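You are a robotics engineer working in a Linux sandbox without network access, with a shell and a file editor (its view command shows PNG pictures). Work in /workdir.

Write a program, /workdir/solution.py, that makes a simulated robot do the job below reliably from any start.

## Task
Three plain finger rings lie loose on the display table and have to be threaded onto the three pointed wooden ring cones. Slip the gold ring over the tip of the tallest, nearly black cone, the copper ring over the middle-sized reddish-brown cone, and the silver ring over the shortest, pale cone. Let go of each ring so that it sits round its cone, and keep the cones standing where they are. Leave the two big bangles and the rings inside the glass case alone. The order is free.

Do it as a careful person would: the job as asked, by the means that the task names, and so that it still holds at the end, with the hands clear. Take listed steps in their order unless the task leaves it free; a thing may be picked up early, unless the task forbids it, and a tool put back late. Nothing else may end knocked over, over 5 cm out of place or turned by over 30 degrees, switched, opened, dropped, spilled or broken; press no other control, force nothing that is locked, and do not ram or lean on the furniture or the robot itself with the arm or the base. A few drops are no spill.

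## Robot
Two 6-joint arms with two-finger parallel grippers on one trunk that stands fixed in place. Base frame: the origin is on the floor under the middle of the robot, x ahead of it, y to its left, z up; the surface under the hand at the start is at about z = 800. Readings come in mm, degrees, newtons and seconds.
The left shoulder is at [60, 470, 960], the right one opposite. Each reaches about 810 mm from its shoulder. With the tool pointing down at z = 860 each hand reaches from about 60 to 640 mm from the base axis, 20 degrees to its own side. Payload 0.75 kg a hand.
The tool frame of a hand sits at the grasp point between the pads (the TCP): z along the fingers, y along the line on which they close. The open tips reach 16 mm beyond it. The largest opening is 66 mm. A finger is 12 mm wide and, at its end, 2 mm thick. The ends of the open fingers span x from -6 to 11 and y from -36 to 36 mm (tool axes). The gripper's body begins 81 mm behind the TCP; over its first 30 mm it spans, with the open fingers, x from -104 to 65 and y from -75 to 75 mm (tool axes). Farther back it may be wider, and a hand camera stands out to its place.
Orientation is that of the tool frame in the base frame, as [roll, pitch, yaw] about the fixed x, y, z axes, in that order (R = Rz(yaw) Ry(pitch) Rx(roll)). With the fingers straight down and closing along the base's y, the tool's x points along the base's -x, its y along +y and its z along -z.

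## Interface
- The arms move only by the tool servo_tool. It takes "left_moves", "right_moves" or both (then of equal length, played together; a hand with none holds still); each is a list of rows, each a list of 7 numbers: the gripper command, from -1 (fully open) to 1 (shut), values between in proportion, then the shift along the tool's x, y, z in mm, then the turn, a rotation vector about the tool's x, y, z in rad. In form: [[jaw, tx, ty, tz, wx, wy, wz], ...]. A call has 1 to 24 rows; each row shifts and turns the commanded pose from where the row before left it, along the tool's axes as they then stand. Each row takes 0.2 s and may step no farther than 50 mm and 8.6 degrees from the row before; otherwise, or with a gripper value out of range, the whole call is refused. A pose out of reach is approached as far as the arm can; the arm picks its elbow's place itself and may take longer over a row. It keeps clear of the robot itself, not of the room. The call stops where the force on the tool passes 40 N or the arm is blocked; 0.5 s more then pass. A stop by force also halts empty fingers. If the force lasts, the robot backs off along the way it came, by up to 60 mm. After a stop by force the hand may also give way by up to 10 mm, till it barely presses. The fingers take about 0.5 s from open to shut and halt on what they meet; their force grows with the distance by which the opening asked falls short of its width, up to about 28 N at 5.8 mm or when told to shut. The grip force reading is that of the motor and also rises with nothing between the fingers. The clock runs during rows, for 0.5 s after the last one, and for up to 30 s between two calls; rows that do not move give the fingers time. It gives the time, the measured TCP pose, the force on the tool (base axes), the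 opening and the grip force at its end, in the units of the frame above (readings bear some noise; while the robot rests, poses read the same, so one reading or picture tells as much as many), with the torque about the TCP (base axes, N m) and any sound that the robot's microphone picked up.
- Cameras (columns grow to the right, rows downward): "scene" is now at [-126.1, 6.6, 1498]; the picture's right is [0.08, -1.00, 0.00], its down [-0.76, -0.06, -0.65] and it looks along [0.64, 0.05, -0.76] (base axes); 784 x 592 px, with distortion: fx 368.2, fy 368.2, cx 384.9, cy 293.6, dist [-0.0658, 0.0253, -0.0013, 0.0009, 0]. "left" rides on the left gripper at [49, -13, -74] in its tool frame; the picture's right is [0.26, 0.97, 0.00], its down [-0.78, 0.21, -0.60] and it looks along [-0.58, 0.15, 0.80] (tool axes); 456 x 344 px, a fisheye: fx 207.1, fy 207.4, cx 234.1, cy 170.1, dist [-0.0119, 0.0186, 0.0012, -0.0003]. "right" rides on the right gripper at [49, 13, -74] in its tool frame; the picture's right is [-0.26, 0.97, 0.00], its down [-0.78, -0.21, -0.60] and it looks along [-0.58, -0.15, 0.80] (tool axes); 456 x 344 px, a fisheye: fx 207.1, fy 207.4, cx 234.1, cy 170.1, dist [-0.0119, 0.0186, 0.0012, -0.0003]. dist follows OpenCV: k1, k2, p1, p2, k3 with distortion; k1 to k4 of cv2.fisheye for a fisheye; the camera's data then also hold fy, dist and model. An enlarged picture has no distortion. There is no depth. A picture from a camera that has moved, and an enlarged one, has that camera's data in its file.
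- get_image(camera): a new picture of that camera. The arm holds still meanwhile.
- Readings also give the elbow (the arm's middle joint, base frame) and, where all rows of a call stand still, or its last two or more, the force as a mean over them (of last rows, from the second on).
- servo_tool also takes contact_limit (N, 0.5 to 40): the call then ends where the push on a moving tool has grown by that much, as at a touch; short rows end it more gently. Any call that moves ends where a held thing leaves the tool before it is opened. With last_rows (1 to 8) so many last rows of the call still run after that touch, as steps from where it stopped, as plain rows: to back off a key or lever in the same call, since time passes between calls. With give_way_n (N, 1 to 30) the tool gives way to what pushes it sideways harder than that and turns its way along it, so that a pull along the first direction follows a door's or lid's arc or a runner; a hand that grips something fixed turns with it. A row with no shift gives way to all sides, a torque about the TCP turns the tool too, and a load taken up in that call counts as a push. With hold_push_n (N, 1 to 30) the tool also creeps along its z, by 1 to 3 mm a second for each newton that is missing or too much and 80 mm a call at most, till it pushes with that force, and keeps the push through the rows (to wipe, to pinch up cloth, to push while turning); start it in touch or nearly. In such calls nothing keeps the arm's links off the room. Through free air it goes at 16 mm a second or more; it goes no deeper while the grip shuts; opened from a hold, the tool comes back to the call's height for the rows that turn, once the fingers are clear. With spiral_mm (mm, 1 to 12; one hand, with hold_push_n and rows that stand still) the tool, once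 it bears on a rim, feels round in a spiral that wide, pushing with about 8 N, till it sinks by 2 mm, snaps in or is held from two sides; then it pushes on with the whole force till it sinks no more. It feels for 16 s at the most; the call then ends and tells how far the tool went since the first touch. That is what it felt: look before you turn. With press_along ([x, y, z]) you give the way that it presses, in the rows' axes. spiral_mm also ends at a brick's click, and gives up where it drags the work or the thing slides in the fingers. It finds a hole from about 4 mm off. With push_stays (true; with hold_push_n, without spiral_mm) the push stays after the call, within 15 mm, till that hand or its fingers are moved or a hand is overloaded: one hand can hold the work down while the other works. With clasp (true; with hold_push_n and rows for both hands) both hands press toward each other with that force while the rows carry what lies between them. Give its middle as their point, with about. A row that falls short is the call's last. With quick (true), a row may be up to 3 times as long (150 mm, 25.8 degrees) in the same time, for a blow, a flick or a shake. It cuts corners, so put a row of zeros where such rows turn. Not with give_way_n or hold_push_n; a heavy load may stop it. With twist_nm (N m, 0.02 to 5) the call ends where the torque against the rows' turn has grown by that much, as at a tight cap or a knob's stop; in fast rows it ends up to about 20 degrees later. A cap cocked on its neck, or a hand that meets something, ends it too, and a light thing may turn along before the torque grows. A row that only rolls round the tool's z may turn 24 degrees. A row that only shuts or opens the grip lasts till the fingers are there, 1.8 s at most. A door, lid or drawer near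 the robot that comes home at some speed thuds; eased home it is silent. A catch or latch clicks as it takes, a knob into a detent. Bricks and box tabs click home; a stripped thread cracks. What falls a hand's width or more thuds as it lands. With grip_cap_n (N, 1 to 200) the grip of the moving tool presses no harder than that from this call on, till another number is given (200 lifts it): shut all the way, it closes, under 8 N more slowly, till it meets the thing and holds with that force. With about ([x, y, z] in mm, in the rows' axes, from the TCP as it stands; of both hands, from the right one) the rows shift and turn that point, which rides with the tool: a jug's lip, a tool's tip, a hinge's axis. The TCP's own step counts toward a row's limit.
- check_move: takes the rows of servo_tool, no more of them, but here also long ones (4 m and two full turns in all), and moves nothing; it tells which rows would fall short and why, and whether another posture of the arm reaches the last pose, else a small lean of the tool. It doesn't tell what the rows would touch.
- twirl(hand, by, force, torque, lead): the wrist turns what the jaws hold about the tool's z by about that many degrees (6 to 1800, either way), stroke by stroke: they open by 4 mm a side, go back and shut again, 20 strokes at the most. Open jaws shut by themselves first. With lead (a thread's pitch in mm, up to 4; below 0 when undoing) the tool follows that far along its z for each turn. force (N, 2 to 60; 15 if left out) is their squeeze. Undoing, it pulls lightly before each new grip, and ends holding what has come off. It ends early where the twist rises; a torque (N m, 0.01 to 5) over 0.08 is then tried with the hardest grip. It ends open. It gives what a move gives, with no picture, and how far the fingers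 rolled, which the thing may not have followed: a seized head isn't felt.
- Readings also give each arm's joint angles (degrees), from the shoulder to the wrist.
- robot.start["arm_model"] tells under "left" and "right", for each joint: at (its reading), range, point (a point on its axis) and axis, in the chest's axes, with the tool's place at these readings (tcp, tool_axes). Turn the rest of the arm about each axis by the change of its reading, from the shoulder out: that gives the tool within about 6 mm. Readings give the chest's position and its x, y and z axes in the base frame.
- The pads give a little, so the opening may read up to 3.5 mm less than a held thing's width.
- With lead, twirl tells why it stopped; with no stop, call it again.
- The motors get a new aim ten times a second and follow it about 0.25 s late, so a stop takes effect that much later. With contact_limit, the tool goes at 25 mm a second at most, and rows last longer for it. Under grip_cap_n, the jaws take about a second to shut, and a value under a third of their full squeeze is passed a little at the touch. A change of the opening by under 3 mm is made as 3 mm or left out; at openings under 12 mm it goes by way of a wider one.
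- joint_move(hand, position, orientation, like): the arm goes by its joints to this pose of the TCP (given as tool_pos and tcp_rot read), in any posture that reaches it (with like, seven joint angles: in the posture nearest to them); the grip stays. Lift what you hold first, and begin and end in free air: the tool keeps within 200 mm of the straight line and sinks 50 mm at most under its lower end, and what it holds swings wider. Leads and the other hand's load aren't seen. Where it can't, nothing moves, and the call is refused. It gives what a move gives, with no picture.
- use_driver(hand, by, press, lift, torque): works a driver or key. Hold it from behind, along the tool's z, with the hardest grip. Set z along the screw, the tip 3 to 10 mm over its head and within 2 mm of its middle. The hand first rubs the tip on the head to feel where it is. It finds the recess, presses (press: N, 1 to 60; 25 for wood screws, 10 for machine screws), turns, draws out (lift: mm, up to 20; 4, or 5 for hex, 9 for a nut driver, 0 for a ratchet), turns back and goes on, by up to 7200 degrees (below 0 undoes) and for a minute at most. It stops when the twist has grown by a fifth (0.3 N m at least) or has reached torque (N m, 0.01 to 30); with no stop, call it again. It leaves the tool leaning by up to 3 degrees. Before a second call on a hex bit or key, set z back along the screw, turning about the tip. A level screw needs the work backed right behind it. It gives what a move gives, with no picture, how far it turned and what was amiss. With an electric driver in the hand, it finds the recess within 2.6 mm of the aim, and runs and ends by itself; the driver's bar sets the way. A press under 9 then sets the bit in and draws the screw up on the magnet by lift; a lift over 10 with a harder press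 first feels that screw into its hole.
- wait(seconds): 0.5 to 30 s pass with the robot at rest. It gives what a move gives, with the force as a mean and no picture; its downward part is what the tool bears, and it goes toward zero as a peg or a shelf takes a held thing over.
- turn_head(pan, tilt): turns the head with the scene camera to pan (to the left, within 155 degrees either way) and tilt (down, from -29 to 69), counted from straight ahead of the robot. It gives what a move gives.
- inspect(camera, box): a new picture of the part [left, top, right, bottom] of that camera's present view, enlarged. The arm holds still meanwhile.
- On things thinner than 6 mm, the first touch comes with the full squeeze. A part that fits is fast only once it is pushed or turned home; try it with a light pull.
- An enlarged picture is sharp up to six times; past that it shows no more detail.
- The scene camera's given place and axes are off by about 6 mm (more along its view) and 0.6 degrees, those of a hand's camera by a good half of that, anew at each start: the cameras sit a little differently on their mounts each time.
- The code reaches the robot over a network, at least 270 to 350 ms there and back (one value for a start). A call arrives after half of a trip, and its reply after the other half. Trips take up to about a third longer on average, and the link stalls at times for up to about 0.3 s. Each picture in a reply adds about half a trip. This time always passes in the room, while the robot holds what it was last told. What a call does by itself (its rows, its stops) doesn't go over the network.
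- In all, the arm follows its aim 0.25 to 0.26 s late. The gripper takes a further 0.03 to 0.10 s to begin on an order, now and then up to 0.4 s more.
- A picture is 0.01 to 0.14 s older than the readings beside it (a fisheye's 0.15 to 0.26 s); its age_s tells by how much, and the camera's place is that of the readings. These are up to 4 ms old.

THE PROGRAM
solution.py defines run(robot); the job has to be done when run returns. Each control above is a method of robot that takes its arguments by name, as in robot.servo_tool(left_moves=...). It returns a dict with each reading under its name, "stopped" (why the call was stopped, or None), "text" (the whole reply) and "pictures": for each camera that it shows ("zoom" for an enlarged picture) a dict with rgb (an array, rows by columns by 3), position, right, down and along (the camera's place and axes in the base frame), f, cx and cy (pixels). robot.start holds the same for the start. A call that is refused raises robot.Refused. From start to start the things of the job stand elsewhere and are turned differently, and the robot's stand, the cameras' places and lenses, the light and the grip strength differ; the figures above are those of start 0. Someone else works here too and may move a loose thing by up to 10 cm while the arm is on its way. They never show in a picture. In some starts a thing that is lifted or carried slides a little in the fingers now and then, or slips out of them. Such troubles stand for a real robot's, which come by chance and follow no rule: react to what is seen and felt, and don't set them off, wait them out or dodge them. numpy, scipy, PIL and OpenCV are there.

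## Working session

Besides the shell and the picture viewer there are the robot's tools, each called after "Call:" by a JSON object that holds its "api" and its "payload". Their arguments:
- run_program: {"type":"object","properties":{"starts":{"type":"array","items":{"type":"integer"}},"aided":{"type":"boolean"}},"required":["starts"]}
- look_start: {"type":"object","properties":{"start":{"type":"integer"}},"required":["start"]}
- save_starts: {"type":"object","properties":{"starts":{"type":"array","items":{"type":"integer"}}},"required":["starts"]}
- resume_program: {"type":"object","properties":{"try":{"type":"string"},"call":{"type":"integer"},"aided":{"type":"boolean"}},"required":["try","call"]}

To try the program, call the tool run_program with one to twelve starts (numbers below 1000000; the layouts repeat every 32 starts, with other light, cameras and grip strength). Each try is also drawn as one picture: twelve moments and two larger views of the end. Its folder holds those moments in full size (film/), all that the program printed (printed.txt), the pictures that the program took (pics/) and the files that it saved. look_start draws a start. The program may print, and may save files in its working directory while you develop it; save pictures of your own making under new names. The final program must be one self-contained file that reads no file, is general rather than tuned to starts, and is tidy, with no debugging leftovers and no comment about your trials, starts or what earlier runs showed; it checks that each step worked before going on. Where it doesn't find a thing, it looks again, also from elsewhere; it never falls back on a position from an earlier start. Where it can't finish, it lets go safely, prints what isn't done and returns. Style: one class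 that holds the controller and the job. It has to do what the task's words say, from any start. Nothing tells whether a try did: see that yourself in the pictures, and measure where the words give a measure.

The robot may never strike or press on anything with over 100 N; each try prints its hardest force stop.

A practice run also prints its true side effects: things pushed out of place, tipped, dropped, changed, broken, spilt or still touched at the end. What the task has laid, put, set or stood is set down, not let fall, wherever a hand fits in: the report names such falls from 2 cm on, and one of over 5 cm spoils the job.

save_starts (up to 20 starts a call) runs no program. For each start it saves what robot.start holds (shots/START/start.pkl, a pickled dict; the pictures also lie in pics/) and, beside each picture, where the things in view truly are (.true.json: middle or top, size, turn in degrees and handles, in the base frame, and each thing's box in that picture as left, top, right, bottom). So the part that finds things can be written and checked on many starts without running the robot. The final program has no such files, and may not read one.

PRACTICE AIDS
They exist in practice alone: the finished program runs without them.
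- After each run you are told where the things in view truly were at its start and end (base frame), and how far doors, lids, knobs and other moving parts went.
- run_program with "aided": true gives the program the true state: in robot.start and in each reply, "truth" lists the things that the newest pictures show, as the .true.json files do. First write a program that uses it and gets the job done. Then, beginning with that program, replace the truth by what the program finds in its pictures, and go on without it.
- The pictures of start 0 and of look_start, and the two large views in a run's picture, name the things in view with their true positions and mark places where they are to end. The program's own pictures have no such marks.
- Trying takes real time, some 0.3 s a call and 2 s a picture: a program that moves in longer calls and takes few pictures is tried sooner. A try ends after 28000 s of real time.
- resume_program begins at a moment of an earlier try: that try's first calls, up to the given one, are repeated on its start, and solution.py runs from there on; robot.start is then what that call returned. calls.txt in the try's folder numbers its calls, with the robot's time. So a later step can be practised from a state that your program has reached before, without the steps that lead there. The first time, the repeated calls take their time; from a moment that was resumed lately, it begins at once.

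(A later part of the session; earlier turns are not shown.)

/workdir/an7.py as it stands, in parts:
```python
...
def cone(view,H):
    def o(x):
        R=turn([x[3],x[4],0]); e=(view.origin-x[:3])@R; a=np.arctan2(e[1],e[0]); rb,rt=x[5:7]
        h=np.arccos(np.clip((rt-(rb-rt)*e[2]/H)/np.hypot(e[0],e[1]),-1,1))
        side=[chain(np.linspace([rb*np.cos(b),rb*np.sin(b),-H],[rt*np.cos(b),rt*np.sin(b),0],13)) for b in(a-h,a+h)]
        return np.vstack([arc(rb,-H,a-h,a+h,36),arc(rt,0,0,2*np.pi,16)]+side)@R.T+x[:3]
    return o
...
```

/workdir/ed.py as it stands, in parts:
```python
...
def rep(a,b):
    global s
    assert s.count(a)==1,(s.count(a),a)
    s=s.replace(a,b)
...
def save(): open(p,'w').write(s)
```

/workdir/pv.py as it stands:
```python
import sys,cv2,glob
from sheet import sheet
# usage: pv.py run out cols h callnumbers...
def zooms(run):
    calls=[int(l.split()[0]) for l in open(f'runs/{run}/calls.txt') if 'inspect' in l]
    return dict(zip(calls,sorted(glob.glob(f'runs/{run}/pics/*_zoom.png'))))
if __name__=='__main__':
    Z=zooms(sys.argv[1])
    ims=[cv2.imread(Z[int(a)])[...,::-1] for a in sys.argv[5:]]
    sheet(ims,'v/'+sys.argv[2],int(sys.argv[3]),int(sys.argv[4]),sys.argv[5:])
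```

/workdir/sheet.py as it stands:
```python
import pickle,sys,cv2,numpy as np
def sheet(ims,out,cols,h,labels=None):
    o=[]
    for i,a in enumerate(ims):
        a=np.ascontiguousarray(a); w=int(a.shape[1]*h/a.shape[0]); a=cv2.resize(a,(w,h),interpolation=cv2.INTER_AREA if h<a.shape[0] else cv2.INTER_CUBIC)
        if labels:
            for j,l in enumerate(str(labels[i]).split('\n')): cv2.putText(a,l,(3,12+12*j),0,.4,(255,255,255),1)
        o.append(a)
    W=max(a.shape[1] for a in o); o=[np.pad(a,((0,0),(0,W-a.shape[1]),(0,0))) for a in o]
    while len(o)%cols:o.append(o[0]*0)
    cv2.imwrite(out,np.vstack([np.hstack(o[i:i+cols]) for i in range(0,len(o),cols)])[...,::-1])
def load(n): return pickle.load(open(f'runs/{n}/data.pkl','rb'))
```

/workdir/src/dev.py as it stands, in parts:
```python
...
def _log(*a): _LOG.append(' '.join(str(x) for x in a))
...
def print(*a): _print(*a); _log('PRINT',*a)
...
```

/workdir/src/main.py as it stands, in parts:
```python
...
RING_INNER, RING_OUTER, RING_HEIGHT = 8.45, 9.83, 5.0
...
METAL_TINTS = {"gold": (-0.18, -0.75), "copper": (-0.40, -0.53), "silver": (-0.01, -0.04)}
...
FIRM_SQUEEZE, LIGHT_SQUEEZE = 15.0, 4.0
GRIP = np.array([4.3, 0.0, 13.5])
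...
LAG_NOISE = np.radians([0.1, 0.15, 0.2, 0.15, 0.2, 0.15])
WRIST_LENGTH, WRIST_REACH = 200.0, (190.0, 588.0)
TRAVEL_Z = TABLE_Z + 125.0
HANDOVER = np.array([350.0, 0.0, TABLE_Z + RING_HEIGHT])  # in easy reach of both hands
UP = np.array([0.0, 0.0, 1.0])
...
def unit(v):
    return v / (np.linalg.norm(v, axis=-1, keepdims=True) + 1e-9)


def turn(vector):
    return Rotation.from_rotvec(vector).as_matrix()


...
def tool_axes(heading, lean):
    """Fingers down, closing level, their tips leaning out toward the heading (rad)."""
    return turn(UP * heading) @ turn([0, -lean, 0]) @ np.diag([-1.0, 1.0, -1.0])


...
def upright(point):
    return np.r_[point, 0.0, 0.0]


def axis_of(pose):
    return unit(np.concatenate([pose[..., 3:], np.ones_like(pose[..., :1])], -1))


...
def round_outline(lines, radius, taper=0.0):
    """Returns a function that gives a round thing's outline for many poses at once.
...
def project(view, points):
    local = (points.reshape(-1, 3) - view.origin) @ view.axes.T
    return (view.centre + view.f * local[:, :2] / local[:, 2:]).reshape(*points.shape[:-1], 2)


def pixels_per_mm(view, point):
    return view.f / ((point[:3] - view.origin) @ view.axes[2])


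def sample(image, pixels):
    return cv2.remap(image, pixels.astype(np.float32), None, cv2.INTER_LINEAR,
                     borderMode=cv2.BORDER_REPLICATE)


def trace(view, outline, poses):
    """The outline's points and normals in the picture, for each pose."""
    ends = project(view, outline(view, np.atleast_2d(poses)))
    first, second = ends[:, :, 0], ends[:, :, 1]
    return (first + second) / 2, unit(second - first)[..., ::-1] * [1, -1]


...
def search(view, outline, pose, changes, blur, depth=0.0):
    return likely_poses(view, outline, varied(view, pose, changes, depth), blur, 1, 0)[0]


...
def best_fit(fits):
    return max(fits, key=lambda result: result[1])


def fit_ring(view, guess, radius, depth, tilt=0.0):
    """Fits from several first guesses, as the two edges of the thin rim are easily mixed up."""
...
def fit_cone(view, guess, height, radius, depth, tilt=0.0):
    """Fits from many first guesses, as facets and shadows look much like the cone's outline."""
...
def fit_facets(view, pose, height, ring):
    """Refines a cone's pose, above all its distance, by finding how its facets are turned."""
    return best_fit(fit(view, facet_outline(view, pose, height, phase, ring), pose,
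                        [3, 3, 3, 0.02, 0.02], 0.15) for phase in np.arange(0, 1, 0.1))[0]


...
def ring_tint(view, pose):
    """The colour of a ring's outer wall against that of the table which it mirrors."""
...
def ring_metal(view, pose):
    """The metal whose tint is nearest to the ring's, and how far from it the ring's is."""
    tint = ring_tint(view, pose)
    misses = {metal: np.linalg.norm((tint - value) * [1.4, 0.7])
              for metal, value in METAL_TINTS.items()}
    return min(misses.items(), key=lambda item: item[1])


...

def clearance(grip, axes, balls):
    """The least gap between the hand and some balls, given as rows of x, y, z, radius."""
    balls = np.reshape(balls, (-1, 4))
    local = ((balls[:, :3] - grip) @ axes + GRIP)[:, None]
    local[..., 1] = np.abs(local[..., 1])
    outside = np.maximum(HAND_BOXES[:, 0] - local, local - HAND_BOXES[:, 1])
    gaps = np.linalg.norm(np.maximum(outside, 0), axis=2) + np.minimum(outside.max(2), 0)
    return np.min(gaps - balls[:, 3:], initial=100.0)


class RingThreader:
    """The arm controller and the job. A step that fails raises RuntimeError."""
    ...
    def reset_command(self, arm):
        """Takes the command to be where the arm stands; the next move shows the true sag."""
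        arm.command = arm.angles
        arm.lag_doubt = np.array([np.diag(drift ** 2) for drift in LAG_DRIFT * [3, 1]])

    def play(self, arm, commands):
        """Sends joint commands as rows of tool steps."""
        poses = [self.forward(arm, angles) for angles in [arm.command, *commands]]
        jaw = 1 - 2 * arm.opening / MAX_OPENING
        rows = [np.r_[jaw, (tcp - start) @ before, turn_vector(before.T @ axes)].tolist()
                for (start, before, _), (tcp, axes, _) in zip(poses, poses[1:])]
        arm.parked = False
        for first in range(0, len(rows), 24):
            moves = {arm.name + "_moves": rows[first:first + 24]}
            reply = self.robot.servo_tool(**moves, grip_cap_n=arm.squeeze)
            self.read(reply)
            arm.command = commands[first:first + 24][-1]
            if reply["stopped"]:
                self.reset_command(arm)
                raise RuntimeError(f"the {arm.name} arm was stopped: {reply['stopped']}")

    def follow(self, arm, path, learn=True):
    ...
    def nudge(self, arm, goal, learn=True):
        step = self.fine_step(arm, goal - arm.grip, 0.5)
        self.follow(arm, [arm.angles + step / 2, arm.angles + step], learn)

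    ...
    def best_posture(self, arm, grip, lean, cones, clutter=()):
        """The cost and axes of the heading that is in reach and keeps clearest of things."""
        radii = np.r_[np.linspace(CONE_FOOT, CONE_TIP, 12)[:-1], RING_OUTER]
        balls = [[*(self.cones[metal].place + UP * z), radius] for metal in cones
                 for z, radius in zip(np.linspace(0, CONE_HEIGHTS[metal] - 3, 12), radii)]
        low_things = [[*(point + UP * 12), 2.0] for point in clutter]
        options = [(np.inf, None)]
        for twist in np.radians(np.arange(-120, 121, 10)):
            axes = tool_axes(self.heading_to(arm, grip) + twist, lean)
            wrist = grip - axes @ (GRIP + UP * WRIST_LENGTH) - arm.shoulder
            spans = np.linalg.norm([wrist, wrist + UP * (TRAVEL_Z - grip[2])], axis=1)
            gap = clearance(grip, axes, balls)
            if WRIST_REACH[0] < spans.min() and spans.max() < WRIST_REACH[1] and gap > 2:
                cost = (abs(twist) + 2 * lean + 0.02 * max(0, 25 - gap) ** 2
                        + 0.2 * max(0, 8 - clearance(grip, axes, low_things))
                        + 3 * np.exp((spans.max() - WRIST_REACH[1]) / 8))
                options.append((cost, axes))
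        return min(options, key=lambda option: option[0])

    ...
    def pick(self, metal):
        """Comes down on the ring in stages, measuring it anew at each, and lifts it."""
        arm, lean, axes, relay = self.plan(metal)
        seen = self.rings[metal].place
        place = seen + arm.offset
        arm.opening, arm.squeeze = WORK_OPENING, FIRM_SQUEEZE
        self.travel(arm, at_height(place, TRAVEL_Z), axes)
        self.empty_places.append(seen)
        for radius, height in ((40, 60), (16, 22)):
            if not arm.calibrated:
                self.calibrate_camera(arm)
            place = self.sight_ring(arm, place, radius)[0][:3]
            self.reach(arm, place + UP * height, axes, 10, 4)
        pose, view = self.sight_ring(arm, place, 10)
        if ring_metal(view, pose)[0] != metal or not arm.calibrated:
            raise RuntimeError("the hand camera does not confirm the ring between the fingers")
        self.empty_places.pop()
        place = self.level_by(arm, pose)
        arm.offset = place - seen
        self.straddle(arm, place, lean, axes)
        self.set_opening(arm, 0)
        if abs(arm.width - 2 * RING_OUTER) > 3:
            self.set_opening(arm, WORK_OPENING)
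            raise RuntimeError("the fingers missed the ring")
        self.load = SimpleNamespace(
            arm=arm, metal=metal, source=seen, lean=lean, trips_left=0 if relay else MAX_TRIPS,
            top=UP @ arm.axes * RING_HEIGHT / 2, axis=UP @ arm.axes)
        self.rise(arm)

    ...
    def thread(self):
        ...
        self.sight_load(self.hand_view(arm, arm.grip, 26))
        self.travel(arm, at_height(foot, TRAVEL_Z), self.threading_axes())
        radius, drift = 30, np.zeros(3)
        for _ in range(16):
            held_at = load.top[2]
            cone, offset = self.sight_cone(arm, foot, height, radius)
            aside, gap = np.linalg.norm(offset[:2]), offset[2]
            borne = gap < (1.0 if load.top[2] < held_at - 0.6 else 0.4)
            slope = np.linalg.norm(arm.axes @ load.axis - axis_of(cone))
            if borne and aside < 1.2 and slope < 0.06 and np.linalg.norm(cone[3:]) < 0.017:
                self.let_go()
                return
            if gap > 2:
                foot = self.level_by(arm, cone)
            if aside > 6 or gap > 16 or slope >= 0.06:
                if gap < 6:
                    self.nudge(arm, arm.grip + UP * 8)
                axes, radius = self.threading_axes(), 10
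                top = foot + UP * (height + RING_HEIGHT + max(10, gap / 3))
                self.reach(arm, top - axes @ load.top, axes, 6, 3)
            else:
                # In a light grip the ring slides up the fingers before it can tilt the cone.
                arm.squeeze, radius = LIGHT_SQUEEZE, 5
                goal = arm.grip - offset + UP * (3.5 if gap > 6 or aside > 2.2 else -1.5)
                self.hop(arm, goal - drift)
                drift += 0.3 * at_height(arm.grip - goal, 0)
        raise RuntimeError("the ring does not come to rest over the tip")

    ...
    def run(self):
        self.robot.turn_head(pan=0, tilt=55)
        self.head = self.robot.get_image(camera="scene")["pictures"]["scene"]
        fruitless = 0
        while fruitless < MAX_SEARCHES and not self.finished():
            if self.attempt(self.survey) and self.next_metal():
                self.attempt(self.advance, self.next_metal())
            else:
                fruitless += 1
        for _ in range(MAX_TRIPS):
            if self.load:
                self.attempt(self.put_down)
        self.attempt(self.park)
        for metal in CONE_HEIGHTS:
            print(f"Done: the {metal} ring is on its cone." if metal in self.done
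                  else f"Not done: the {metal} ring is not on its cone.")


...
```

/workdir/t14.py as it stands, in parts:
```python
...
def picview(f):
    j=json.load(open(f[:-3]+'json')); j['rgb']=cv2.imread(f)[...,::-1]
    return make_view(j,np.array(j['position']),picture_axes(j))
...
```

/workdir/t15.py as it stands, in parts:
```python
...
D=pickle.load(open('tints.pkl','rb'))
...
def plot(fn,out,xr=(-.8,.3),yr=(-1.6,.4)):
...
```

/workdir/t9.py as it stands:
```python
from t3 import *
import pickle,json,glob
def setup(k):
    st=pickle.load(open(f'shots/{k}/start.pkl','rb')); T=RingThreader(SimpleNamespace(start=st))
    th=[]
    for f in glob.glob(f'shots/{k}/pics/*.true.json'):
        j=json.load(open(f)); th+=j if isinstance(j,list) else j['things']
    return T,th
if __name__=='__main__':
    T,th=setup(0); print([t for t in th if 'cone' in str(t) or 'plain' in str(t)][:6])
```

View /workdir/v/t.png

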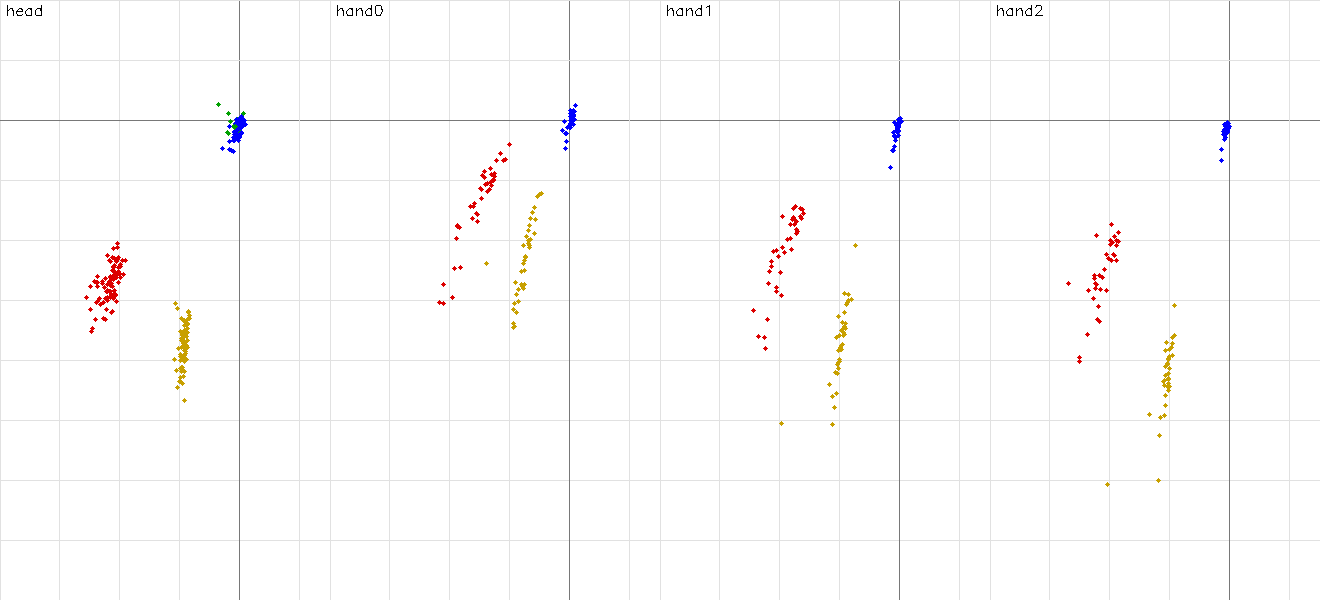

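```bash
cd /workdir && cat > t16.py <<'EOF'
from t15 import *
from t14 import picview
from pv import zooms
def tint2(view,pose,arc=1.1):
    wall,table=(np.log(sample(view.rgb,trace(view,round_outline([([r,z,-arc,0],[r,z,arc,0],40)],RING_OUTER),pose)[0])[0]+4) for r,z in ((RING_OUTER, -RING_HEIGHT / 2), (RING_OUTER + 3, -RING_HEIGHT)))
    lit=table.sum(1)>=np.median(table.sum(1))
    return np.median(np.diff(wall-table)[lit],axis=0)
Z=zooms('021_start107')
for c in(101,120):
    v=picview(Z[c]); g=v.origin+unit(np.array([*((np.array(v.rgb.shape[1::-1])/2-v.centre)/v.f),1])@v.axes)*125
    p,s=best_fit(fit_ring(v,upright(g+unit(g-v.origin)*k),10,10,.1) for k in(-15,0,15))
    print(c,p,s,ring_tint(v,p),ring_metal(v,p),tint2(v,p),tint2(v,p,.8)); D.append(dict(cam='hand2',metal='gold',v=v,pose=p,sup=s,run='021_start107'))
def misses(t,T):
    out={}
    for m,val in T.items():
        a,b=t*[1.4,.7],np.array(val)*[1.4,.7]
        out[m]=np.linalg.norm(a-b*np.clip(a@b/(b@b),.5,2))
    return out
if __name__=='__main__':
  for name,fn in(('old',ring_tint),('lit.8',lambda v,p:tint2(v,p,.8)),('lit1.1',tint2)):
    for cam in('head','hand0','hand1','hand2'):
        M=[];O=[]
        for d in D:
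            if d['cam']==cam and d['metal']:
                m=misses(fn(d['v'],d['pose']),{"gold": (-0.19, -0.75), "copper": (-0.42, -0.5), "silver": (-0.01, -0.04)}); own=m.pop(d['metal']); M.append(min(m.values())-own); O.append(own)
        print(name,cam,'margin',np.sort(M)[:6],'own',np.sort(O)[::-1][:4])
  plot(tint2,'v/t.png')
EOF
python t16.py
```

```text
101 [239.2  -26.56 802.26   0.03  -0.03] 0.9907407 [-0.43 -1.15] ('copper', np.float64(0.4353290140267239)) [-0.26 -0.7 ] [-0.36 -0.95]
120 [239.33 -26.52 802.44   0.03  -0.03] 0.9814815 [-0.43 -1.05] ('copper', np.float64(0.3681809782171333)) [-0.23 -0.72] [-0.35 -0.99]
old head margin [0.14 0.15 0.17 0.19 0.19 0.2 ] own [0.08 0.08 0.08 0.07]
old hand0 margin [-0.11  0.06  0.06  0.06  0.06  0.06] own [0.2  0.12 0.1  0.1 ]
old hand1 margin [0.09 0.12 0.15 0.17 0.18 0.2 ] own [0.17 0.14 0.11 0.1 ]
old hand2 margin [0.11 0.15 0.2  0.21 0.21 0.24] own [0.21 0.17 0.13 0.12]
lit.8 head margin [0.14 0.16 0.19 0.19 0.22 0.22] own [0.11 0.1  0.09 0.08]
lit.8 hand0 margin [-0.13  0.01  0.02  0.05  0.06  0.06] own [0.17 0.13 0.12 0.11]
lit.8 hand1 margin [0.06 0.06 0.07 0.08 0.14 0.15] own [0.16 0.13 0.1  0.09]
lit.8 hand2 margin [0.11 0.15 0.16 0.17 0.18 0.18] own [0.15 0.14 0.13 0.13]
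lit1.1 head margin [0.06 0.07 0.19 0.19 0.2  0.2 ] own [0.1  0.1  0.09 0.09]
lit1.1 hand0 margin [-0.12 -0.04  0.01  0.03  0.03  0.05] own [0.16 0.14 0.13 0.11]
lit1.1 hand1 margin [0.06 0.08 0.08 0.08 0.11 0.12] own [0.13 0.11 0.1  0.09]
lit1.1 hand2 margin [0.08 0.08 0.1  0.14 0.15 0.16] own [0.14 0.13 0.12 0.1 ]
```

```bash
cd /workdir && grep -v "   fit " runs/019_start19/log.txt | grep -B14 -A6 "left the tool" | cut -c1-230 | head -50; cat > t17.py <<'EOF'
from t14 import *
Z=zooms('021_start100')
for c in(27,29,33,35,39,41):
    v=picview(Z[c]); A=np.array([[-0.26, 0.97, 0.00],[-0.78, -0.21, -0.60],[-0.58, -0.15, 0.80]]); A=unit(A); tool=(np.linalg.inv(A)@v.axes).T
    grip=v.origin-tool@(np.array([49,13,-74])-GRIP)
    p,s=best_fit(fit_ring(v,upright(grip+UP*2+unit(grip-v.origin)*k),10,6,.1) for k in(-6,0,6))
    print(c,'grip',grip,'held',(p[:3]-grip)@tool,np.degrees(axis_of(p)@tool)[:2],round(s,2))
EOF
python t17.py
```

```text
   ring-grip [ 0.  -0.4 57.7]
  187.1 glide reach l [311.5  36.4 826.1] err [ 0.9 -0.4  2.1] F [ 3. -6.  6.] w 35.1
   ring-grip [ 1.6 -0.5 24.4]
    ring_tint 44 [-0.19, -0.72]
   level [0.4 1.6 0. ] [311.2  38.  803.9] rel [ -1.1   2.  -24.3]
  190.8 glide reach l [311.2  38.  811.4] err [ 0.7  0.8 -1.6] F [  7. -12.   2.] w 35.1
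  192.7 nudge reach l [311.2  38.  811.4] err [ 1.2 -0.8  2.9] F [-6. 12. -1.] w 35.1
  194.6 nudge reach l [311.2  38.  811.4] err [-0.1 -0.4 -0.4] F [  6. -10.   2.] w 35.1
   ring-grip [0.3 0.7 7. ]
  198.7 glide straddle l [311.7  38.  800.4] err [ 0.1 -0.3  1.5] F [-1. -1.  6.] w 35.0
   ring-grip [ 0.3  0.1 -2.3]
  opening 0 19.4 12.7 [313.2  38.9 801.5]
  207.6 glide reach l [313.2  38.9 925. ] err [-0.6  0.3 -9.1] F [-1.  0. -9.] w 19.2
  210.2 glide reach l [313.2  38.9 925. ] err [-0.5  0.6 -0.9] F [-0.  2. -9.] w 19.2
TEXT 213.5 ['heard: thud', 'stopped in row 6 (left hand): the held thing left the tool; the commanded pose is now the measured one']
PRINT Trouble: the left arm was stopped: stopped in row 6 (left hand): the held thing left the tool; the commanded pose is now the measured one.
  220.5 glide travel l [ 299.8  470.  1029.9] err [-2.8 -1.3  0.1] F [ 1. -2. -8.] w 0.0
    ring_tint 49 [-0.01, -0.06]
    ring_tint 50 [-0.18, -0.79]
    ring_tint 50 [-0.01, -0.04]
    ring_tint 51 [-0.19, -0.8]
SURVEY ['copper'] Rs [ 415.6 -204.9] 0.69 Rg [306.3  74.3] 0.96 Cc [373.7 -38.6] 0.98 Cs [ 341.8 -232.2] 0.96 Cg [317.  229.6] 0.97
27 grip [ 260.66 -321.28  926.55] held [ 3.55  1.91 -5.61] [0.24 0.07] 0.87
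29 grip [ 393.61 -139.85  923.28] held [ 3.97  1.98 -6.16] [-0.84  0.22] 0.9
33 grip [ 394.35 -145.66  870.22] held [ 3.78  1.94 -4.22] [-0.18 -0.13] 0.96
35 grip [ 395.52 -140.56  859.06] held [ 3.91  1.99 -2.34] [-0.49 -0.3 ] 0.99
39 grip [ 395.14 -139.58  866.85] held [ 3.87  1.98 -2.23] [-0.3  -0.26] 0.97
41 grip [ 397.43 -138.95  862.01] held [ 3.93  1.96 -2.25] [-0.4  -0.35] 0.99
```

```bash
cd /workdir && cat > t18.py <<'EOF'
import glob,re,numpy as np
for f in sorted(glob.glob('runs/*/log.txt')):
    if int(f[5:8])<19: continue
    seqs=[]
    for l in open(f):
        if l.startswith('PLAN'): seqs.append([])
        m=re.search(r'CONE.*off \[(.*?)\] held \[(.*?)\] \[(.*?)\]',l)
        if m: seqs[-1].append([float(x) for g in m.groups() for x in g.split()])
    for s in seqs:
        if s:
            s=np.array(s)
            if np.ptp(s[:,3])>1 or (s[:,5]-np.minimum.accumulate(s[:,5])).max()>.9: print(f[5:-8],' '.join('(%.1f %.1f g%.0f)'%(r[3],r[5],r[2]) for r in s))
EOF
python t18.py; cat >> t17.py <<'EOF'
    if c>27:
        foot=np.array([395,-140,800.]); cone,s=fit_cone(v,upright(foot),50,12,10,.045); c2=fit_facets(v,cone,50,p)
        print('     cone',cone[:3],np.degrees(cone[3:]),round(s,2),c2[:3],np.degrees(c2[3:]),'ring',np.degrees(p[3:]),'off',p[:3]-axis_of(p)*5-c2[:3]-axis_of(c2)*50)
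EOF
python t17.py
```

```text
019_start27 (2.9 -1.5 g33) (2.6 -1.2 g8) (2.5 -1.0 g8) (2.5 -1.1 g1) (1.2 -3.3 g0)
27 grip [ 260.66 -321.28  926.55] held [ 3.55  1.91 -5.61] [0.24 0.07] 0.87
29 grip [ 393.61 -139.85  923.28] held [ 3.97  1.98 -6.16] [-0.84  0.22] 0.9
     cone [ 391.38 -146.    803.24] [ 0.96 -1.6 ] 0.84 [ 391.16 -146.05  804.53] [ 1.09 -0.65] ring [2.7  3.72] off [-2.71  5.38 70.16]
33 grip [ 394.35 -145.66  870.22] held [ 3.78  1.94 -4.22] [-0.18 -0.13] 0.96
     cone [ 391.49 -143.14  803.4 ] [1.27 2.24] 0.85 [ 391.32 -143.34  804.07] [1.14 2.26] ring [-0.81  0.22] off [-2.01 -5.6  15.34]
35 grip [ 395.52 -140.56  859.06] held [ 3.91  1.99 -2.34] [-0.49 -0.3 ] 0.99
     cone [ 391.18 -142.79  803.58] [0.97 2.09] 0.85 [ 390.98 -142.85  803.61] [1.19 2.15] ring [-2.27 -1.58] off [-0.57 -0.9   2.59]
39 grip [ 395.14 -139.58  866.85] held [ 3.87  1.98 -2.23] [-0.3  -0.26] 0.97
     cone [ 394.64 -147.57  786.38] [-0.89 -1.83] 0.42 [ 394.52 -148.03  786.43] [-0.87 -1.48] ring [0.67 1.68] off [-2.82  8.35 27.73]
41 grip [ 397.43 -138.95  862.01] held [ 3.93  1.96 -2.25] [-0.4  -0.35] 0.99
     cone [ 391.5  -142.68  804.4 ] [0.98 2.14] 0.85 [ 391.34 -142.85  804.53] [1.1  2.27] ring [0.12 0.92] off [0.93 0.51 4.77]
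```

```bash
cd /workdir && cat ed.py && python - <<'EOF'
from ed import *
rep('''    """The metal whose tint is nearest to the ring's, and how far from it the ring's is."""
    tint = ring_tint(view, pose)
    misses = {metal: np.linalg.norm((tint - value) * [1.4, 0.7])
              for metal, value in METAL_TINTS.items()}
    return min(misses.items(), key=lambda item: item[1])
''','''    """The metal whose tint, paler or deeper, is nearest to the ring's, and by how much it misses."""
    tint, *typical = np.array([ring_tint(view, pose), *METAL_TINTS.values()]) * [1.4, 0.7]
    misses = [np.linalg.norm(tint - hue * np.clip(tint @ hue / (hue @ hue), 0.5, 2))
              for hue in typical]
    return min(zip(METAL_TINTS, misses), key=lambda item: item[1])
'''.replace("and by how much it misses","and how near"))
rep('''if ring_metal(view, pose)[0] != metal or not arm.calibrated:''','''if ring_metal(view, pose)[0] not in {metal, *self.done} or not arm.calibrated:''')
rep('''                fruitless += 1
''','''                fruitless, self.empty_places = fruitless + 1, []
''')
rep('''            slope = np.linalg.norm(arm.axes @ load.axis - axis_of(cone))
            if borne and aside < 1.2 and slope < 0.06 and np.linalg.norm(cone[3:]) < 0.017:
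''','''            slope = np.linalg.norm(arm.axes @ load.axis - axis_of(cone))
            level = slope < (0.06 if gap > 6 else 0.11)
            if borne and aside < 1.2 and level and np.linalg.norm(cone[3:]) < 0.017:
''')
rep('''gap > 16 or slope >= 0.06:''','''gap > 16 or not level:''')
rep('''            else:
                # In a light grip the ring slides up the fingers before it can tilt the cone.
                arm.squeeze, radius = LIGHT_SQUEEZE, 5
                goal = arm.grip - offset + UP * (3.5 if gap > 6 or aside > 2.2 else -1.5)
''','''                continue
            # In a light grip the ring slides up the fingers before it can tilt the cone.
            arm.squeeze, radius = LIGHT_SQUEEZE, 5
            over_tip, half_out = gap <= 6 and aside <= 2.2, load.top[2] > 0
            if over_tip and half_out:
                self.nudge(arm, arm.grip - UP * (gap + 2), learn=False)
            else:
                goal = arm.grip - offset + UP * (-1.5 if over_tip else 3.5)
''')
save()
EOF
cat > src/stage.py <<'EOF'


# ---- staging: the first release of each ring is made off the tip ----
_lg=RingThreader.let_go; _staged=set(); _rng=np.random.default_rng()
def _let(s):
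    l=s.load
    if l.metal not in _staged and l.arm.grip[2]>830:
        _staged.add(l.metal); a=_rng.uniform(0,6.3); _log('STAGE',l.metal,a)
        s.nudge(l.arm,l.arm.grip+UP*8); s.nudge(l.arm,l.arm.grip+5.5*np.array([np.cos(a),np.sin(a),0]))
    _lg(s)
RingThreader.let_go=_let
_nm=RingThreader.finished
def _fin(s): return _nm(s) or (STOP and len(_staged)==3 and all(a.parked for a in s.arms))
RingThreader.finished=_fin
STOP=True
EOF
cat src/main.py src/dev.py src/stage.py > solution.py; python -c "import solution"
```

```text
import re
p='src/main.py'; s=open(p).read()
def rep(a,b):
    global s
    assert s.count(a)==1,(s.count(a),a)
    s=s.replace(a,b)
def between(a,b,new):
    global s
    i=s.index(a); j=s.index(b,i); s=s[:i]+new+s[j:]
def save(): open(p,'w').write(s)
```

Call:
{"api": "run_program", "payload": {"starts": [112,113,114,115]}}

```text
start 112: the program ran to its end; ended at 550 s after 255 calls; force stops 0; side effects: wide ring tipped; wide ring tipped; wide ring was dropped, not set down; picture: runs/023_start112/film.png
truly, at the start (base frame, mm): plain ring middle [260.0, 76.0, 802.0], turned 71.0 degrees; ring cone middle [328.0, 106.0, 842.0], turned 78.0 degrees; plain ring middle [390.0, -131.0, 802.0], turned 100.0 degrees; ring cone middle [406.0, 6.0, 835.0], turned 12.0 degrees; plain ring middle [348.0, -315.0, 802.0], turned 2.0 degrees; ring cone middle [299.0, -295.0, 825.0], turned -27.0 degrees; sponge middle [520.0, -400.0, 816.0]; jewellery tray middle [522.0, -160.0, 808.0], turned -90.0 degrees; copper bangle middle [520.0, 74.0, 806.0], turned -90.0 degrees; silver bangle middle [520.0, 174.0, 806.0], turned -90.0 degrees; earring card middle [520.0, -530.0, 803.0], turned -96.0 degrees; ring box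 lid middle [525.0, 294.0, 829.0], turned -96.0 degrees; ring box middle [525.0, 294.0, 816.0], turned -96.0 degrees; bead brooch middle [710.0, -427.0, 813.0], turned -90.0 degrees; basket lid middle [750.0, -170.0, 863.0], turned -90.0 degrees; small basket middle [749.0, -177.0, 828.0], turned -90.0 degrees
truly, at the end (base frame, mm): plain ring middle [328.0, 106.0, 887.0], turned -56.0 degrees; ring cone middle [328.0, 106.0, 842.0], turned 78.0 degrees; plain ring middle [406.0, 7.0, 872.0], turned -161.0 degrees; ring cone middle [406.0, 6.0, 835.0], turned 12.0 degrees; plain ring middle [299.0, -295.0, 852.0], turned 78.0 degrees; ring cone middle [299.0, -295.0, 825.0], turned -27.0 degrees; ring box lid middle [525.0, 384.0, 829.0], turned -82.0 degrees; sponge middle [520.0, -400.0, 816.0]; earring card middle [520.0, -530.0, 803.0], turned -96.0 degrees; ring box middle [525.0, 384.0, 816.0], turned -82.0 degrees; ring box lid middle [525.0, 294.0, 829.0], turned -96.0 degrees; ring box middle [525.0, 294.0, 816.0], turned -96.0 degrees; card wallet middle [520.0, -660.0, 804.0], turned -83.0 degrees; silver bangle middle [520.0, 174.0, 806.0], turned -90.0 degrees; jewellery tray middle [522.0, -160.0, 808.0], turned -90.0 degrees
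Trouble: the ring is not where it was seen.
Done: the silver ring is on its cone.
Done: the copper ring is on its cone.
Done: the gold ring is on its cone.

start 113: the program ran to its end; ended at 466 s after 206 calls; force stops 0; side effects: wide ring tipped; wide ring tipped; wide ring tipped; wide ring was dropped, not set down; picture: runs/023_start113/film.png
truly, at the start (base frame, mm): plain ring middle [297.0, 241.0, 802.0], turned -163.0 degrees; ring cone middle [353.0, 184.0, 842.0], turned 72.0 degrees; plain ring middle [310.0, -39.0, 802.0], turned -145.0 degrees; ring cone middle [328.0, 66.0, 835.0], turned -123.0 degrees; plain ring middle [293.0, -209.0, 802.0], turned 70.0 degrees; ring cone middle [385.0, -62.0, 825.0], turned 97.0 degrees; copper bangle middle [492.0, 200.0, 806.0], turned -90.0 degrees; silver bangle middle [492.0, 300.0, 806.0], turned -90.0 degrees; ring box lid middle [497.0, 420.0, 829.0], turned -96.0 degrees; jewellery tray middle [572.0, -110.0, 808.0], turned -90.0 degrees; ring box middle [497.0, 420.0, 816.0], turned -96.0 degrees; sponge middle [570.0, -350.0, 816.0]; ring box lid middle [497.0, 510.0, 829.0], turned -82.0 degrees; ring box middle [497.0, 510.0, 816.0], turned -82.0 degrees
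truly, at the end (base frame, mm): plain ring middle [449.0, 63.0, 810.0], turned -68.0 degrees; ring cone middle [353.0, 184.0, 842.0], turned 72.0 degrees; plain ring middle [328.0, 66.0, 872.0], turned 126.0 degrees; ring cone middle [328.0, 66.0, 835.0], turned -122.0 degrees; plain ring middle [385.0, -61.0, 852.0], turned 159.0 degrees; ring cone middle [385.0, -62.0, 825.0], turned 97.0 degrees; ring box lid middle [497.0, 510.0, 829.0], turned -82.0 degrees; ring box lid middle [497.0, 420.0, 829.0], turned -96.0 degrees; ring box middle [497.0, 510.0, 816.0], turned -82.0 degrees; ring box middle [497.0, 420.0, 816.0], turned -96.0 degrees; silver bangle middle [492.0, 300.0, 806.0], turned -90.0 degrees; earring card middle [570.0, -480.0, 803.0], turned -96.0 degrees; sponge middle [570.0, -350.0, 816.0]; card wallet middle [570.0, -610.0, 804.0], turned -83.0 degrees; copper bangle middle [492.0, 200.0, 806.0], turned -90.0 degrees
Done: the silver ring is on its cone.
Done: the copper ring is on its cone.
Not done: the gold ring is not on its cone.

start 114: the program ran to its end; ended at 399 s after 173 calls; force stops 0; side effects: wide ring tipped; wide ring tipped; wide ring tipped; wide ring was dropped, not set down; wide ring was dropped, not set down; picture: runs/023_start114/film.png
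truly, at the start (base frame, mm): plain ring middle [302.0, 81.0, 802.0], turned -109.0 degrees; ring cone middle [450.0, 151.0, 842.0], turned 147.0 degrees; plain ring middle [482.0, -26.0, 802.0], turned 23.0 degrees; ring cone middle [412.0, 87.0, 835.0], turned 140.0 degrees; plain ring middle [323.0, -87.0, 802.0], turned -126.0 degrees; ring cone middle [403.0, -87.0, 825.0], turned -79.0 degrees; jewellery tray middle [522.0, -160.0, 808.0], turned -90.0 degrees; silver bangle middle [574.0, 250.0, 806.0], turned -90.0 degrees; copper bangle middle [574.0, 150.0, 806.0], turned -90.0 degrees; ring box lid middle [579.0, 370.0, 829.0], turned -96.0 degrees; ring box middle [579.0, 370.0, 816.0], turned -96.0 degrees; ring box lid middle [579.0, 460.0, 829.0], turned -82.0 degrees; sponge middle [520.0, -400.0, 816.0]; ring box middle [579.0, 460.0, 816.0], turned -82.0 degrees; round palm bag middle [714.0, 31.0, 819.0], turned -90.0 degrees; basket lid middle [750.0, -170.0, 863.0], turned -90.0 degrees
truly, at the end (base frame, mm): plain ring middle [540.0, 108.0, 802.0], turned -159.0 degrees; ring cone middle [450.0, 151.0, 842.0], turned 147.0 degrees; plain ring middle [343.0, -5.0, 802.0], turned -4.0 degrees; ring cone middle [412.0, 87.0, 835.0], turned 140.0 degrees; plain ring middle [435.0, -100.0, 810.0], turned 18.0 degrees; ring cone middle [403.0, -87.0, 825.0], turned -79.0 degrees; jewellery tray middle [522.0, -160.0, 808.0], turned -90.0 degrees; copper bangle middle [576.0, 151.0, 806.0], turned -88.0 degrees; silver bangle middle [574.0, 250.0, 806.0], turned -90.0 degrees; ring box lid middle [579.0, 460.0, 829.0], turned -82.0 degrees; ring box lid middle [579.0, 370.0, 829.0], turned -96.0 degrees; ring box middle [579.0, 460.0,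 816.0], turned -82.0 degrees; round palm bag middle [714.0, 31.0, 819.0], turned -90.0 degrees; ring box middle [579.0, 370.0, 816.0], turned -96.0 degrees; sponge middle [520.0, -400.0, 816.0]; basket lid middle [750.0, -170.0, 863.0], turned -90.0 degrees
Trouble: row 1 steps farther than a row can; nothing moved.
Trouble: row 1 steps farther than a row can; nothing moved.
Trouble: row 1 steps farther than a row can; nothing moved.
Trouble: row 1 steps farther than a row can; nothing moved.
Trouble: row 1 steps farther than a row can; nothing moved.
Not done: the silver ring is not on its cone.
Not done: the copper ring is not on its cone.
Not done: the gold ring is not on its cone.

start 115: the program ran to its end; ended at 439 s after 200 calls; force stops 0; side effects: wide ring tipped; wide ring tipped; wide ring was dropped, not set down; picture: runs/023_start115/film.png
truly, at the start (base frame, mm): plain ring middle [314.0, 42.0, 802.0], turned 104.0 degrees; ring cone middle [326.0, 233.0, 842.0], turned 128.0 degrees; plain ring middle [326.0, -147.0, 802.0], turned 32.0 degrees; ring cone middle [388.0, -37.0, 835.0], turned 132.0 degrees; plain ring middle [368.0, -183.0, 802.0], turned 12.0 degrees; ring cone middle [360.0, -234.0, 825.0], turned -147.0 degrees; silver bangle middle [520.0, 167.0, 806.0], turned -90.0 degrees; copper bangle middle [520.0, 67.0, 806.0], turned -90.0 degrees; ring box lid middle [525.0, 287.0, 829.0], turned -96.0 degrees; ring box middle [525.0, 287.0, 816.0], turned -96.0 degrees; ring box lid middle [525.0, 377.0, 829.0], turned -82.0 degrees; ring box middle [525.0, 377.0, 816.0], turned -82.0 degrees; jewellery tray middle [522.0, -110.0, 808.0], turned -90.0 degrees; round palm bag middle [714.0, 81.0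, 819.0], turned -90.0 degrees; sponge middle [520.0, -350.0, 816.0]
truly, at the end (base frame, mm): plain ring middle [327.0, 233.0, 887.0], turned -104.0 degrees; ring cone middle [326.0, 233.0, 842.0], turned 128.0 degrees; plain ring middle [428.0, -44.0, 810.0], turned 55.0 degrees; ring cone middle [388.0, -37.0, 835.0], turned 132.0 degrees; plain ring middle [359.0, -233.0, 852.0], turned 113.0 degrees; ring cone middle [360.0, -234.0, 825.0], turned -147.0 degrees; ring box lid middle [525.0, 377.0, 829.0], turned -82.0 degrees; earring card middle [520.0, -480.0, 803.0], turned -96.0 degrees; ring box middle [525.0, 377.0, 816.0], turned -82.0 degrees; sponge middle [520.0, -350.0, 816.0]; card wallet middle [520.0, -610.0, 804.0], turned -83.0 degrees; ring box lid middle [525.0, 287.0, 829.0], turned -96.0 degrees; ring box middle [525.0, 287.0, 816.0], turned -96.0 degrees; silver bangle middle [520.0, 167.0, 806.0], turned -90.0 degrees
Done: the silver ring is on its cone.
Not done: the copper ring is not on its cone.
Done: the gold ring is on its cone.
```

```bash
cd /workdir && cp src/main_v3.py solution.py; grep -v "   fit \|ring_tint" runs/023_start114/log.txt | tail -52 | cut -c1-250
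```

```text
  290.4 hop thread l [449.1 146.2 891.2] err [ 0.2 -0.6  1.6] F [ 12. -11.   3.] w 20.2
   CONE 57 [449.6 145.7 800.1] [-0.  0.] 0.90 off [ 0.5 -0.6  5. ] held [-0.9  0.2 -2.3] [-0.7  1.2]
   level [-2.7  2.1  0. ] [449.6 145.7 800.1] rel [  0.3   0.1 -92.7]
  295.1 hop thread l [448.7 146.3 886.3] err [ 0.2 -1.2  3.6] F [ 11. -10.   3.] w 20.2
   CONE 58 [449.8 145.4 800.3] [ 0. -0.] 0.88 off [-0.1 -0.7  2. ] held [-0.8  0.2 -2.3] [-0.7  1.2]
  299.9 hop thread l [449.  146.4 886.4] err [0.2 0.3 2.2] F [10. -9.  4.] w 20.2
   CONE 59 [449.5 145.6 800. ] [0.1 0. ] 0.91 off [0.3 0.6 0.9] held [-0.9  0.2 -2.3] [-0.5  1.3]
  304.8 hop thread l [448.7 146.3 886.2] err [-0.1  0.2  1.2] F [ 14. -13.   7.] w 20.2
   CONE 60 [449.7 145.6 800.2] [ 0.2 -0.1] 0.86 off [-0.7  0.7 -0.3] held [-0.9  0.2 -2.6] [ 0.3 -0.3]
STAGE gold 5.943462015455109
  307.6 nudge _let l [448.6 146.6 895.4] err [-0.6  0.5 -1.7] F [-10.  10.  -6.] w 20.2
  309.5 nudge _let l [453.2 145.2 893.7] err [-1.  -0.7  0.1] F [ 4. -4.  0.] w 20.2
  opening 36.0 36.4 0.1 [452.4 144.6 893.8]
  314.3 glide reach l [452.4 144.6 925. ] err [-1.4  0.1 -2. ] F [ -2.   2. -10.] w 36.4
LETGO
  321.2 glide travel l [ 299.9  470.1 1030.2] err [-3.1 -1.5  1.5] F [13. -2.  4.] w 36.4
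SURVEY [] Rc [443.  62.] 0.91 Rg [543.8 117.9] 0.85 Cs [403.5 -78.6] 0.98 Cg [453.9 161.1] 1.00 Cc [414.8  96.5] 0.98
PLAN copper right lean 40 twist 40 clutter 1 RELAY
  342.1 glide travel r [ 370.4 -211.4  978.3] err [-0.4  3.6  1.8] F [-2. -4.  4.] w 36.4
  346.8 glide travel r [444.3  47.1 925. ] err [ 0.  -2.3 -5.8] F [-20. -20.  -3.] w 36.4
   ring-grip [67.5  4.3 90.8]
  351.3 glide reach r [439.4  49.7 866.1] err [-0.3  0.4 -1.6] F [4. 3. 6.] w 36.4
   ring-grip [36.8 -0.5 44.2]
  355.0 glide reach r [439.6  50.  829. ] err [-2.6  1.8  1.1] F [3. 2. 5.] w 36.4
   ring-grip [15.9 -3.2 16.6]
   level [-2.6 -2.2  0. ] [440.7  50.3 807.2] rel [  3.7  -1.5 -22.8]
  358.5 glide reach r [440.5  52.7 817.2] err [-2.   2.2  0.2] F [-14. -13.   4.] w 36.4
  360.4 nudge reach r [440.5  52.7 817.2] err [-1.5  0.1  0.1] F [-9. -7.  1.] w 36.4
   ring-grip [ 8.2 -1.2  5.8]
  364.9 glide straddle r [440.2  52.8 806.6] err [-1.  -0.4  1.9] F [-10. -10.   9.] w 36.1
   ring-grip [ 2.  -1.3 -0.1]
  367.4 nudge straddle r [439.3  52.4 806.3] err [0.2 0.  2.1] F [10. 10.  4.] w 35.8
   ring-grip [ 2.  -1.1 -0.2]
  opening 0 19.9 16.0 [440.5  52.8 808.5]
  376.5 glide reach r [440.5  52.8 925. ] err [ -0.1  -2.4 -15.2] F [ 1.  1. -9.] w 19.9
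  379.6 glide reach r [440.5  52.8 925. ] err [ 1.5 -0.3  3.4] F [24. 23.  1.] w 19.9
  383.7 glide travel r [347.7 -11.6 925. ] err [ 0.7 -0.3  3. ] F [ 9. 14. -4.] w 19.6
  388.8 glide reach r [347.7 -11.6 818.7] err [1.6 0.2 1.1] F [-1.  2.  6.] w 19.9
  390.7 nudge put_down r [349.4 -11.4 816.3] err [ 0.5 -0.2  1.1] F [ 4. 10. -1.] w 19.9
  392.7 nudge put_down r [349.9 -11.6 813.9] err [0.9 0.3 4.4] F [ 1.  7. -1.] w 19.6
  opening 36.0 35.8 0.1 [350.3 -11.2 818.3]
TEXT 396.9 ["right hand out of reach, approached as far as the arm can: row 6 (row 6: the arm can't take that pose from this posture; short by 3.0 mm and 0.0 degrees)"]
  396.9 glide reach r [350.3 -11.2 925. ] err [  2.   -0.3 -93.8] F [ 6.  8. -8.] w 35.8
PRINT Trouble: row 1 steps farther than a row can; nothing moved.
PRINT Trouble: row 1 steps farther than a row can; nothing moved.
PRINT Trouble: row 1 steps farther than a row can; nothing moved.
PRINT Trouble: row 1 steps farther than a row can; nothing moved.
PRINT Trouble: row 1 steps farther than a row can; nothing moved.
PRINT Not done: the silver ring is not on its cone.
PRINT Not done: the copper ring is not on its cone.
PRINT Not done: the gold ring is not on its cone.
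cpu 61.274251236
```

```bash
cd /workdir && cat t10.py; python - <<'EOF'
import pickle,numpy as np
s=pickle.load(open('shots/0/start.pkl','rb'))
m=s['arm_model']['right']
for k in m: print(k,m[k])
EOF
```

```text
from t9 import *
from collections import Counter
from multiprocessing import Pool
def world(k):
    T,th=setup(k); seen={}
    for t in th: seen.setdefault((t['name'],tuple(t.get('centre',()))),t)
    R=[t for t in seen.values() if t['name']=='plain ring']; C=[t for t in seen.values() if t['name']=='ring cone']
    if len(R)<3 or len(C)<3: return None
    R.sort(key=lambda t:t['centre'][1])
    for m,r in zip(CONE_HEIGHTS,R): T.rings[m]=SimpleNamespace(place=at_height(r['centre'],805.),clutter=[])
    for c in C:
        m=[m for m,h in CONE_HEIGHTS.items() if h==c['size'][2]][0]; p=at_height(c['centre'],800.); T.cones[m]=SimpleNamespace(place=p,tip=p+UP*c['size'][2])
    return T
def job(k):
    T=world(k); out=[]
    if T is None: return out
    rng=np.random.default_rng(k)
    for m in CONE_HEIGHTS:
        p0=T.rings[m].place
        least=min(l for a in T.arms for l in list(range(0,41,5))+[99] if l==99 or T.posture_at_cone(a,m,np.radians(l))[1] is not None)
        for n in range(5):
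            a=rng.uniform(0,6.28); T.rings[m].place=p0+(n>0)*rng.uniform(50,100)*np.array([np.cos(a),np.sin(a),0])
            dmin=min(np.linalg.norm(T.rings[m].place-c.place) for c in T.cones.values())
            if dmin<35: continue
            try:
                T.tries[m]=1; arm,lean,axes,rel=T.plan(m); r=(round(np.degrees(lean)),k if rel and not n else bool(rel))
            except RuntimeError: r=('none',k,m,tuple(T.rings[m].place[:2].round().tolist()),round(dmin))
            out.append((n>0,r,least))
    return out
if __name__=='__main__':
    with Pool(2) as P: R=sum(P.map(job,range(32)),[])
    for mv in(False,True): print(Counter(r[1] for r in R if r[0]==mv))
    print(Counter(r[2] for r in R if not r[0]))
at [57.97, 51.6, 0.0, 20.81, 0.06, 108.58, 57.84]
range [[-175.0, 175.0], [-104.0, 70.0], [0.0, 0.0], [2.0, 178.0], [-175.0, 175.0], [-105.0, 126.0], [-175.0, 175.0]]
point [[60.0, -470.0, -48.0], [60.0, -470.0, 0.0], [60.0, -470.0, 0.0], [204.3, -239.3, 139.7], [305.4, -77.7, 200.1], [356.0, 3.1, 230.3], [354.9, 1.7, 125.6]]
axis [[0.0, 0.0, 1.0], [-0.8478, 0.5303, 0.0], [0.0, 0.0, 0.0], [-0.8478, 0.5303, 0.0], [0.5055, 0.8082, 0.3022], [-0.848, 0.53, 0.001], [-0.01, -0.014, -0.9999]]
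slides [False, False, False, False, False, False, False]
tcp [354.0, 0.3, 30.6]
tool_axes [[-1.0, -0.0018, 0.0092], [-0.0019, 0.9999, -0.014], [-0.0092, -0.014, -0.9999]]
```

```bash
cd /workdir && python - <<'EOF'
from ed import *
rep('''WRIST_LENGTH, WRIST_REACH = 200.0, (190.0, 588.0)
''','''ARM_LENGTH, WRIST_LENGTH, WRIST_REACH, LEAST_BEND = 606.0, 200.0, (190.0, 588.0), 0.28
''')
rep('''def clearance(grip''','''def wrist_bend(wrist, axes):
    """The sine of the angle by which the hand hangs below the line of the forearm."""
    droop = np.arccos(min(np.linalg.norm(wrist) / ARM_LENGTH, 1))
    return turn(unit(np.cross(UP, wrist)) * (droop + np.pi / 2)) @ unit(wrist) @ axes[:, 2]


def clearance(grip''')
save()
EOF
cat > t19.py <<'EOF'
from t3 import *
import glob,re
out=[]
for f in sorted(glob.glob('runs/*/log.txt')):
    if int(f[5:8])<18: continue
    for l in open(f):
        if l.startswith('PLAN'): w=l.split(); sh=np.array([60,470 if w[2]=='left' else -470,960.]); lean=np.radians(float(w[4])); tw=np.radians(float(w[6]))
        m=re.match(r'\s+opening (\S+) .*\[(.*)\]',l)
        if m:
            g=np.array(m[2].split(),float); A=tool_axes(np.arctan2(*(g-sh)[1::-1])+tw*(m[1]=='0'),lean)
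            out.append((round(float(np.degrees(np.arcsin(wrist_bend(g-A@(GRIP+UP*200)-sh,A))))),f[5:-8],w[1],m[1],w[4]))
for o in sorted(out)[:14]: print(o)
EOF
python t19.py
```

```text
(6, '023_start114', 'copper', '36.0', '40')
(18, '020_start31', 'copper', '0', '20')
(22, '019_start50', 'copper', '36.0', '30')
(23, '019_start17', 'gold', '0', '15')
(23, '023_start113', 'gold', '0', '15')
(25, '019_start27', 'copper', '0', '20')
(25, '020_start59', 'copper', '0', '20')
(28, '019_start28', 'gold', '36.0', '25')
(30, '018_start18', 'copper', '36.0', '30')
(30, '019_start16', 'copper', '0', '20')
(30, '019_start27', 'gold', '0', '25')
(30, '019_start27', 'gold', '36.0', '25')
(30, '023_start115', 'silver', '36.0', '20')
(32, '019_start27', 'gold', '0', '25')
```

```bash
cd /workdir && python - <<'EOF'
from ed import *
rep('''            gap = clearance(grip, axes, balls)
            if WRIST_REACH[0] < spans.min() and spans.max() < WRIST_REACH[1] and gap > 2:
''','''            in_reach = WRIST_REACH[0] < spans.min() and spans.max() < WRIST_REACH[1]
            gap = clearance(grip, axes, balls)
            if in_reach and gap > 2 and wrist_bend(wrist, axes) > LEAST_BEND:
''')
rep('''            if reply["stopped"]:
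                self.reset_command(arm)
                raise RuntimeError(f"the {arm.name} arm was stopped: {reply['stopped']}")
''','''            short = "out of reach" in reply["text"] or np.abs(arm.command - arm.angles).max() > 0.15
            if reply["stopped"] or short:
                self.reset_command(arm)
                raise RuntimeError(reply["stopped"] or f"the {arm.name} arm fell short")
''')
save()
EOF
python t10.py; python - <<'EOF'
from t14 import *
ims=[];L=[]
for run,p in(('021_start100',[375,-121,810]),('023_start113',[449,63,810]),('023_start114',[435,-100,810]),('023_start115',[428,-44,810])):
    Z=zooms(run); n=0
    for c in list(Z)[::-1]:
        j=json.load(open(Z[c][:-3]+'json'))
        v=picview(Z[c]); u=project(v,np.array([p],float))[0]; s=pixels_per_mm(v,np.array(p,float)); r=int(45*s)
        head=v.origin[2]>1300
        if s>0 and np.all(u>r) and np.all(u<np.array(v.rgb.shape[1::-1])-r) and (n<2 if head else n>=2):
            u=u.astype(int); ims.append(v.rgb[u[1]-r:u[1]+r,u[0]-r:u[0]+r].astype(np.uint8)); L.append(f'{run} {c}'); n+=1
            if n==(6 if '100' in run else 2): break
sheet(ims,'v/e.png',4,300,L)
EOF
```

```text
Counter({(0, False): 56, (15, False): 11, (5, False): 11, (10, False): 8, (20, False): 6, (30, False): 2, (10, 27): 1, (20, 28): 1})
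Counter({(0, False): 207, (5, False): 39, (20, False): 38, (10, False): 30, (15, False): 29, (25, False): 9, (30, False): 3, (5, True): 2, (20, True): 2, (40, True): 1, (10, True): 1, ('none', 12, 'gold', (396.0, 65.0), 41): 1, (15, True): 1})
Counter({0: 87, 10: 5, 5: 3, 20: 1})
```

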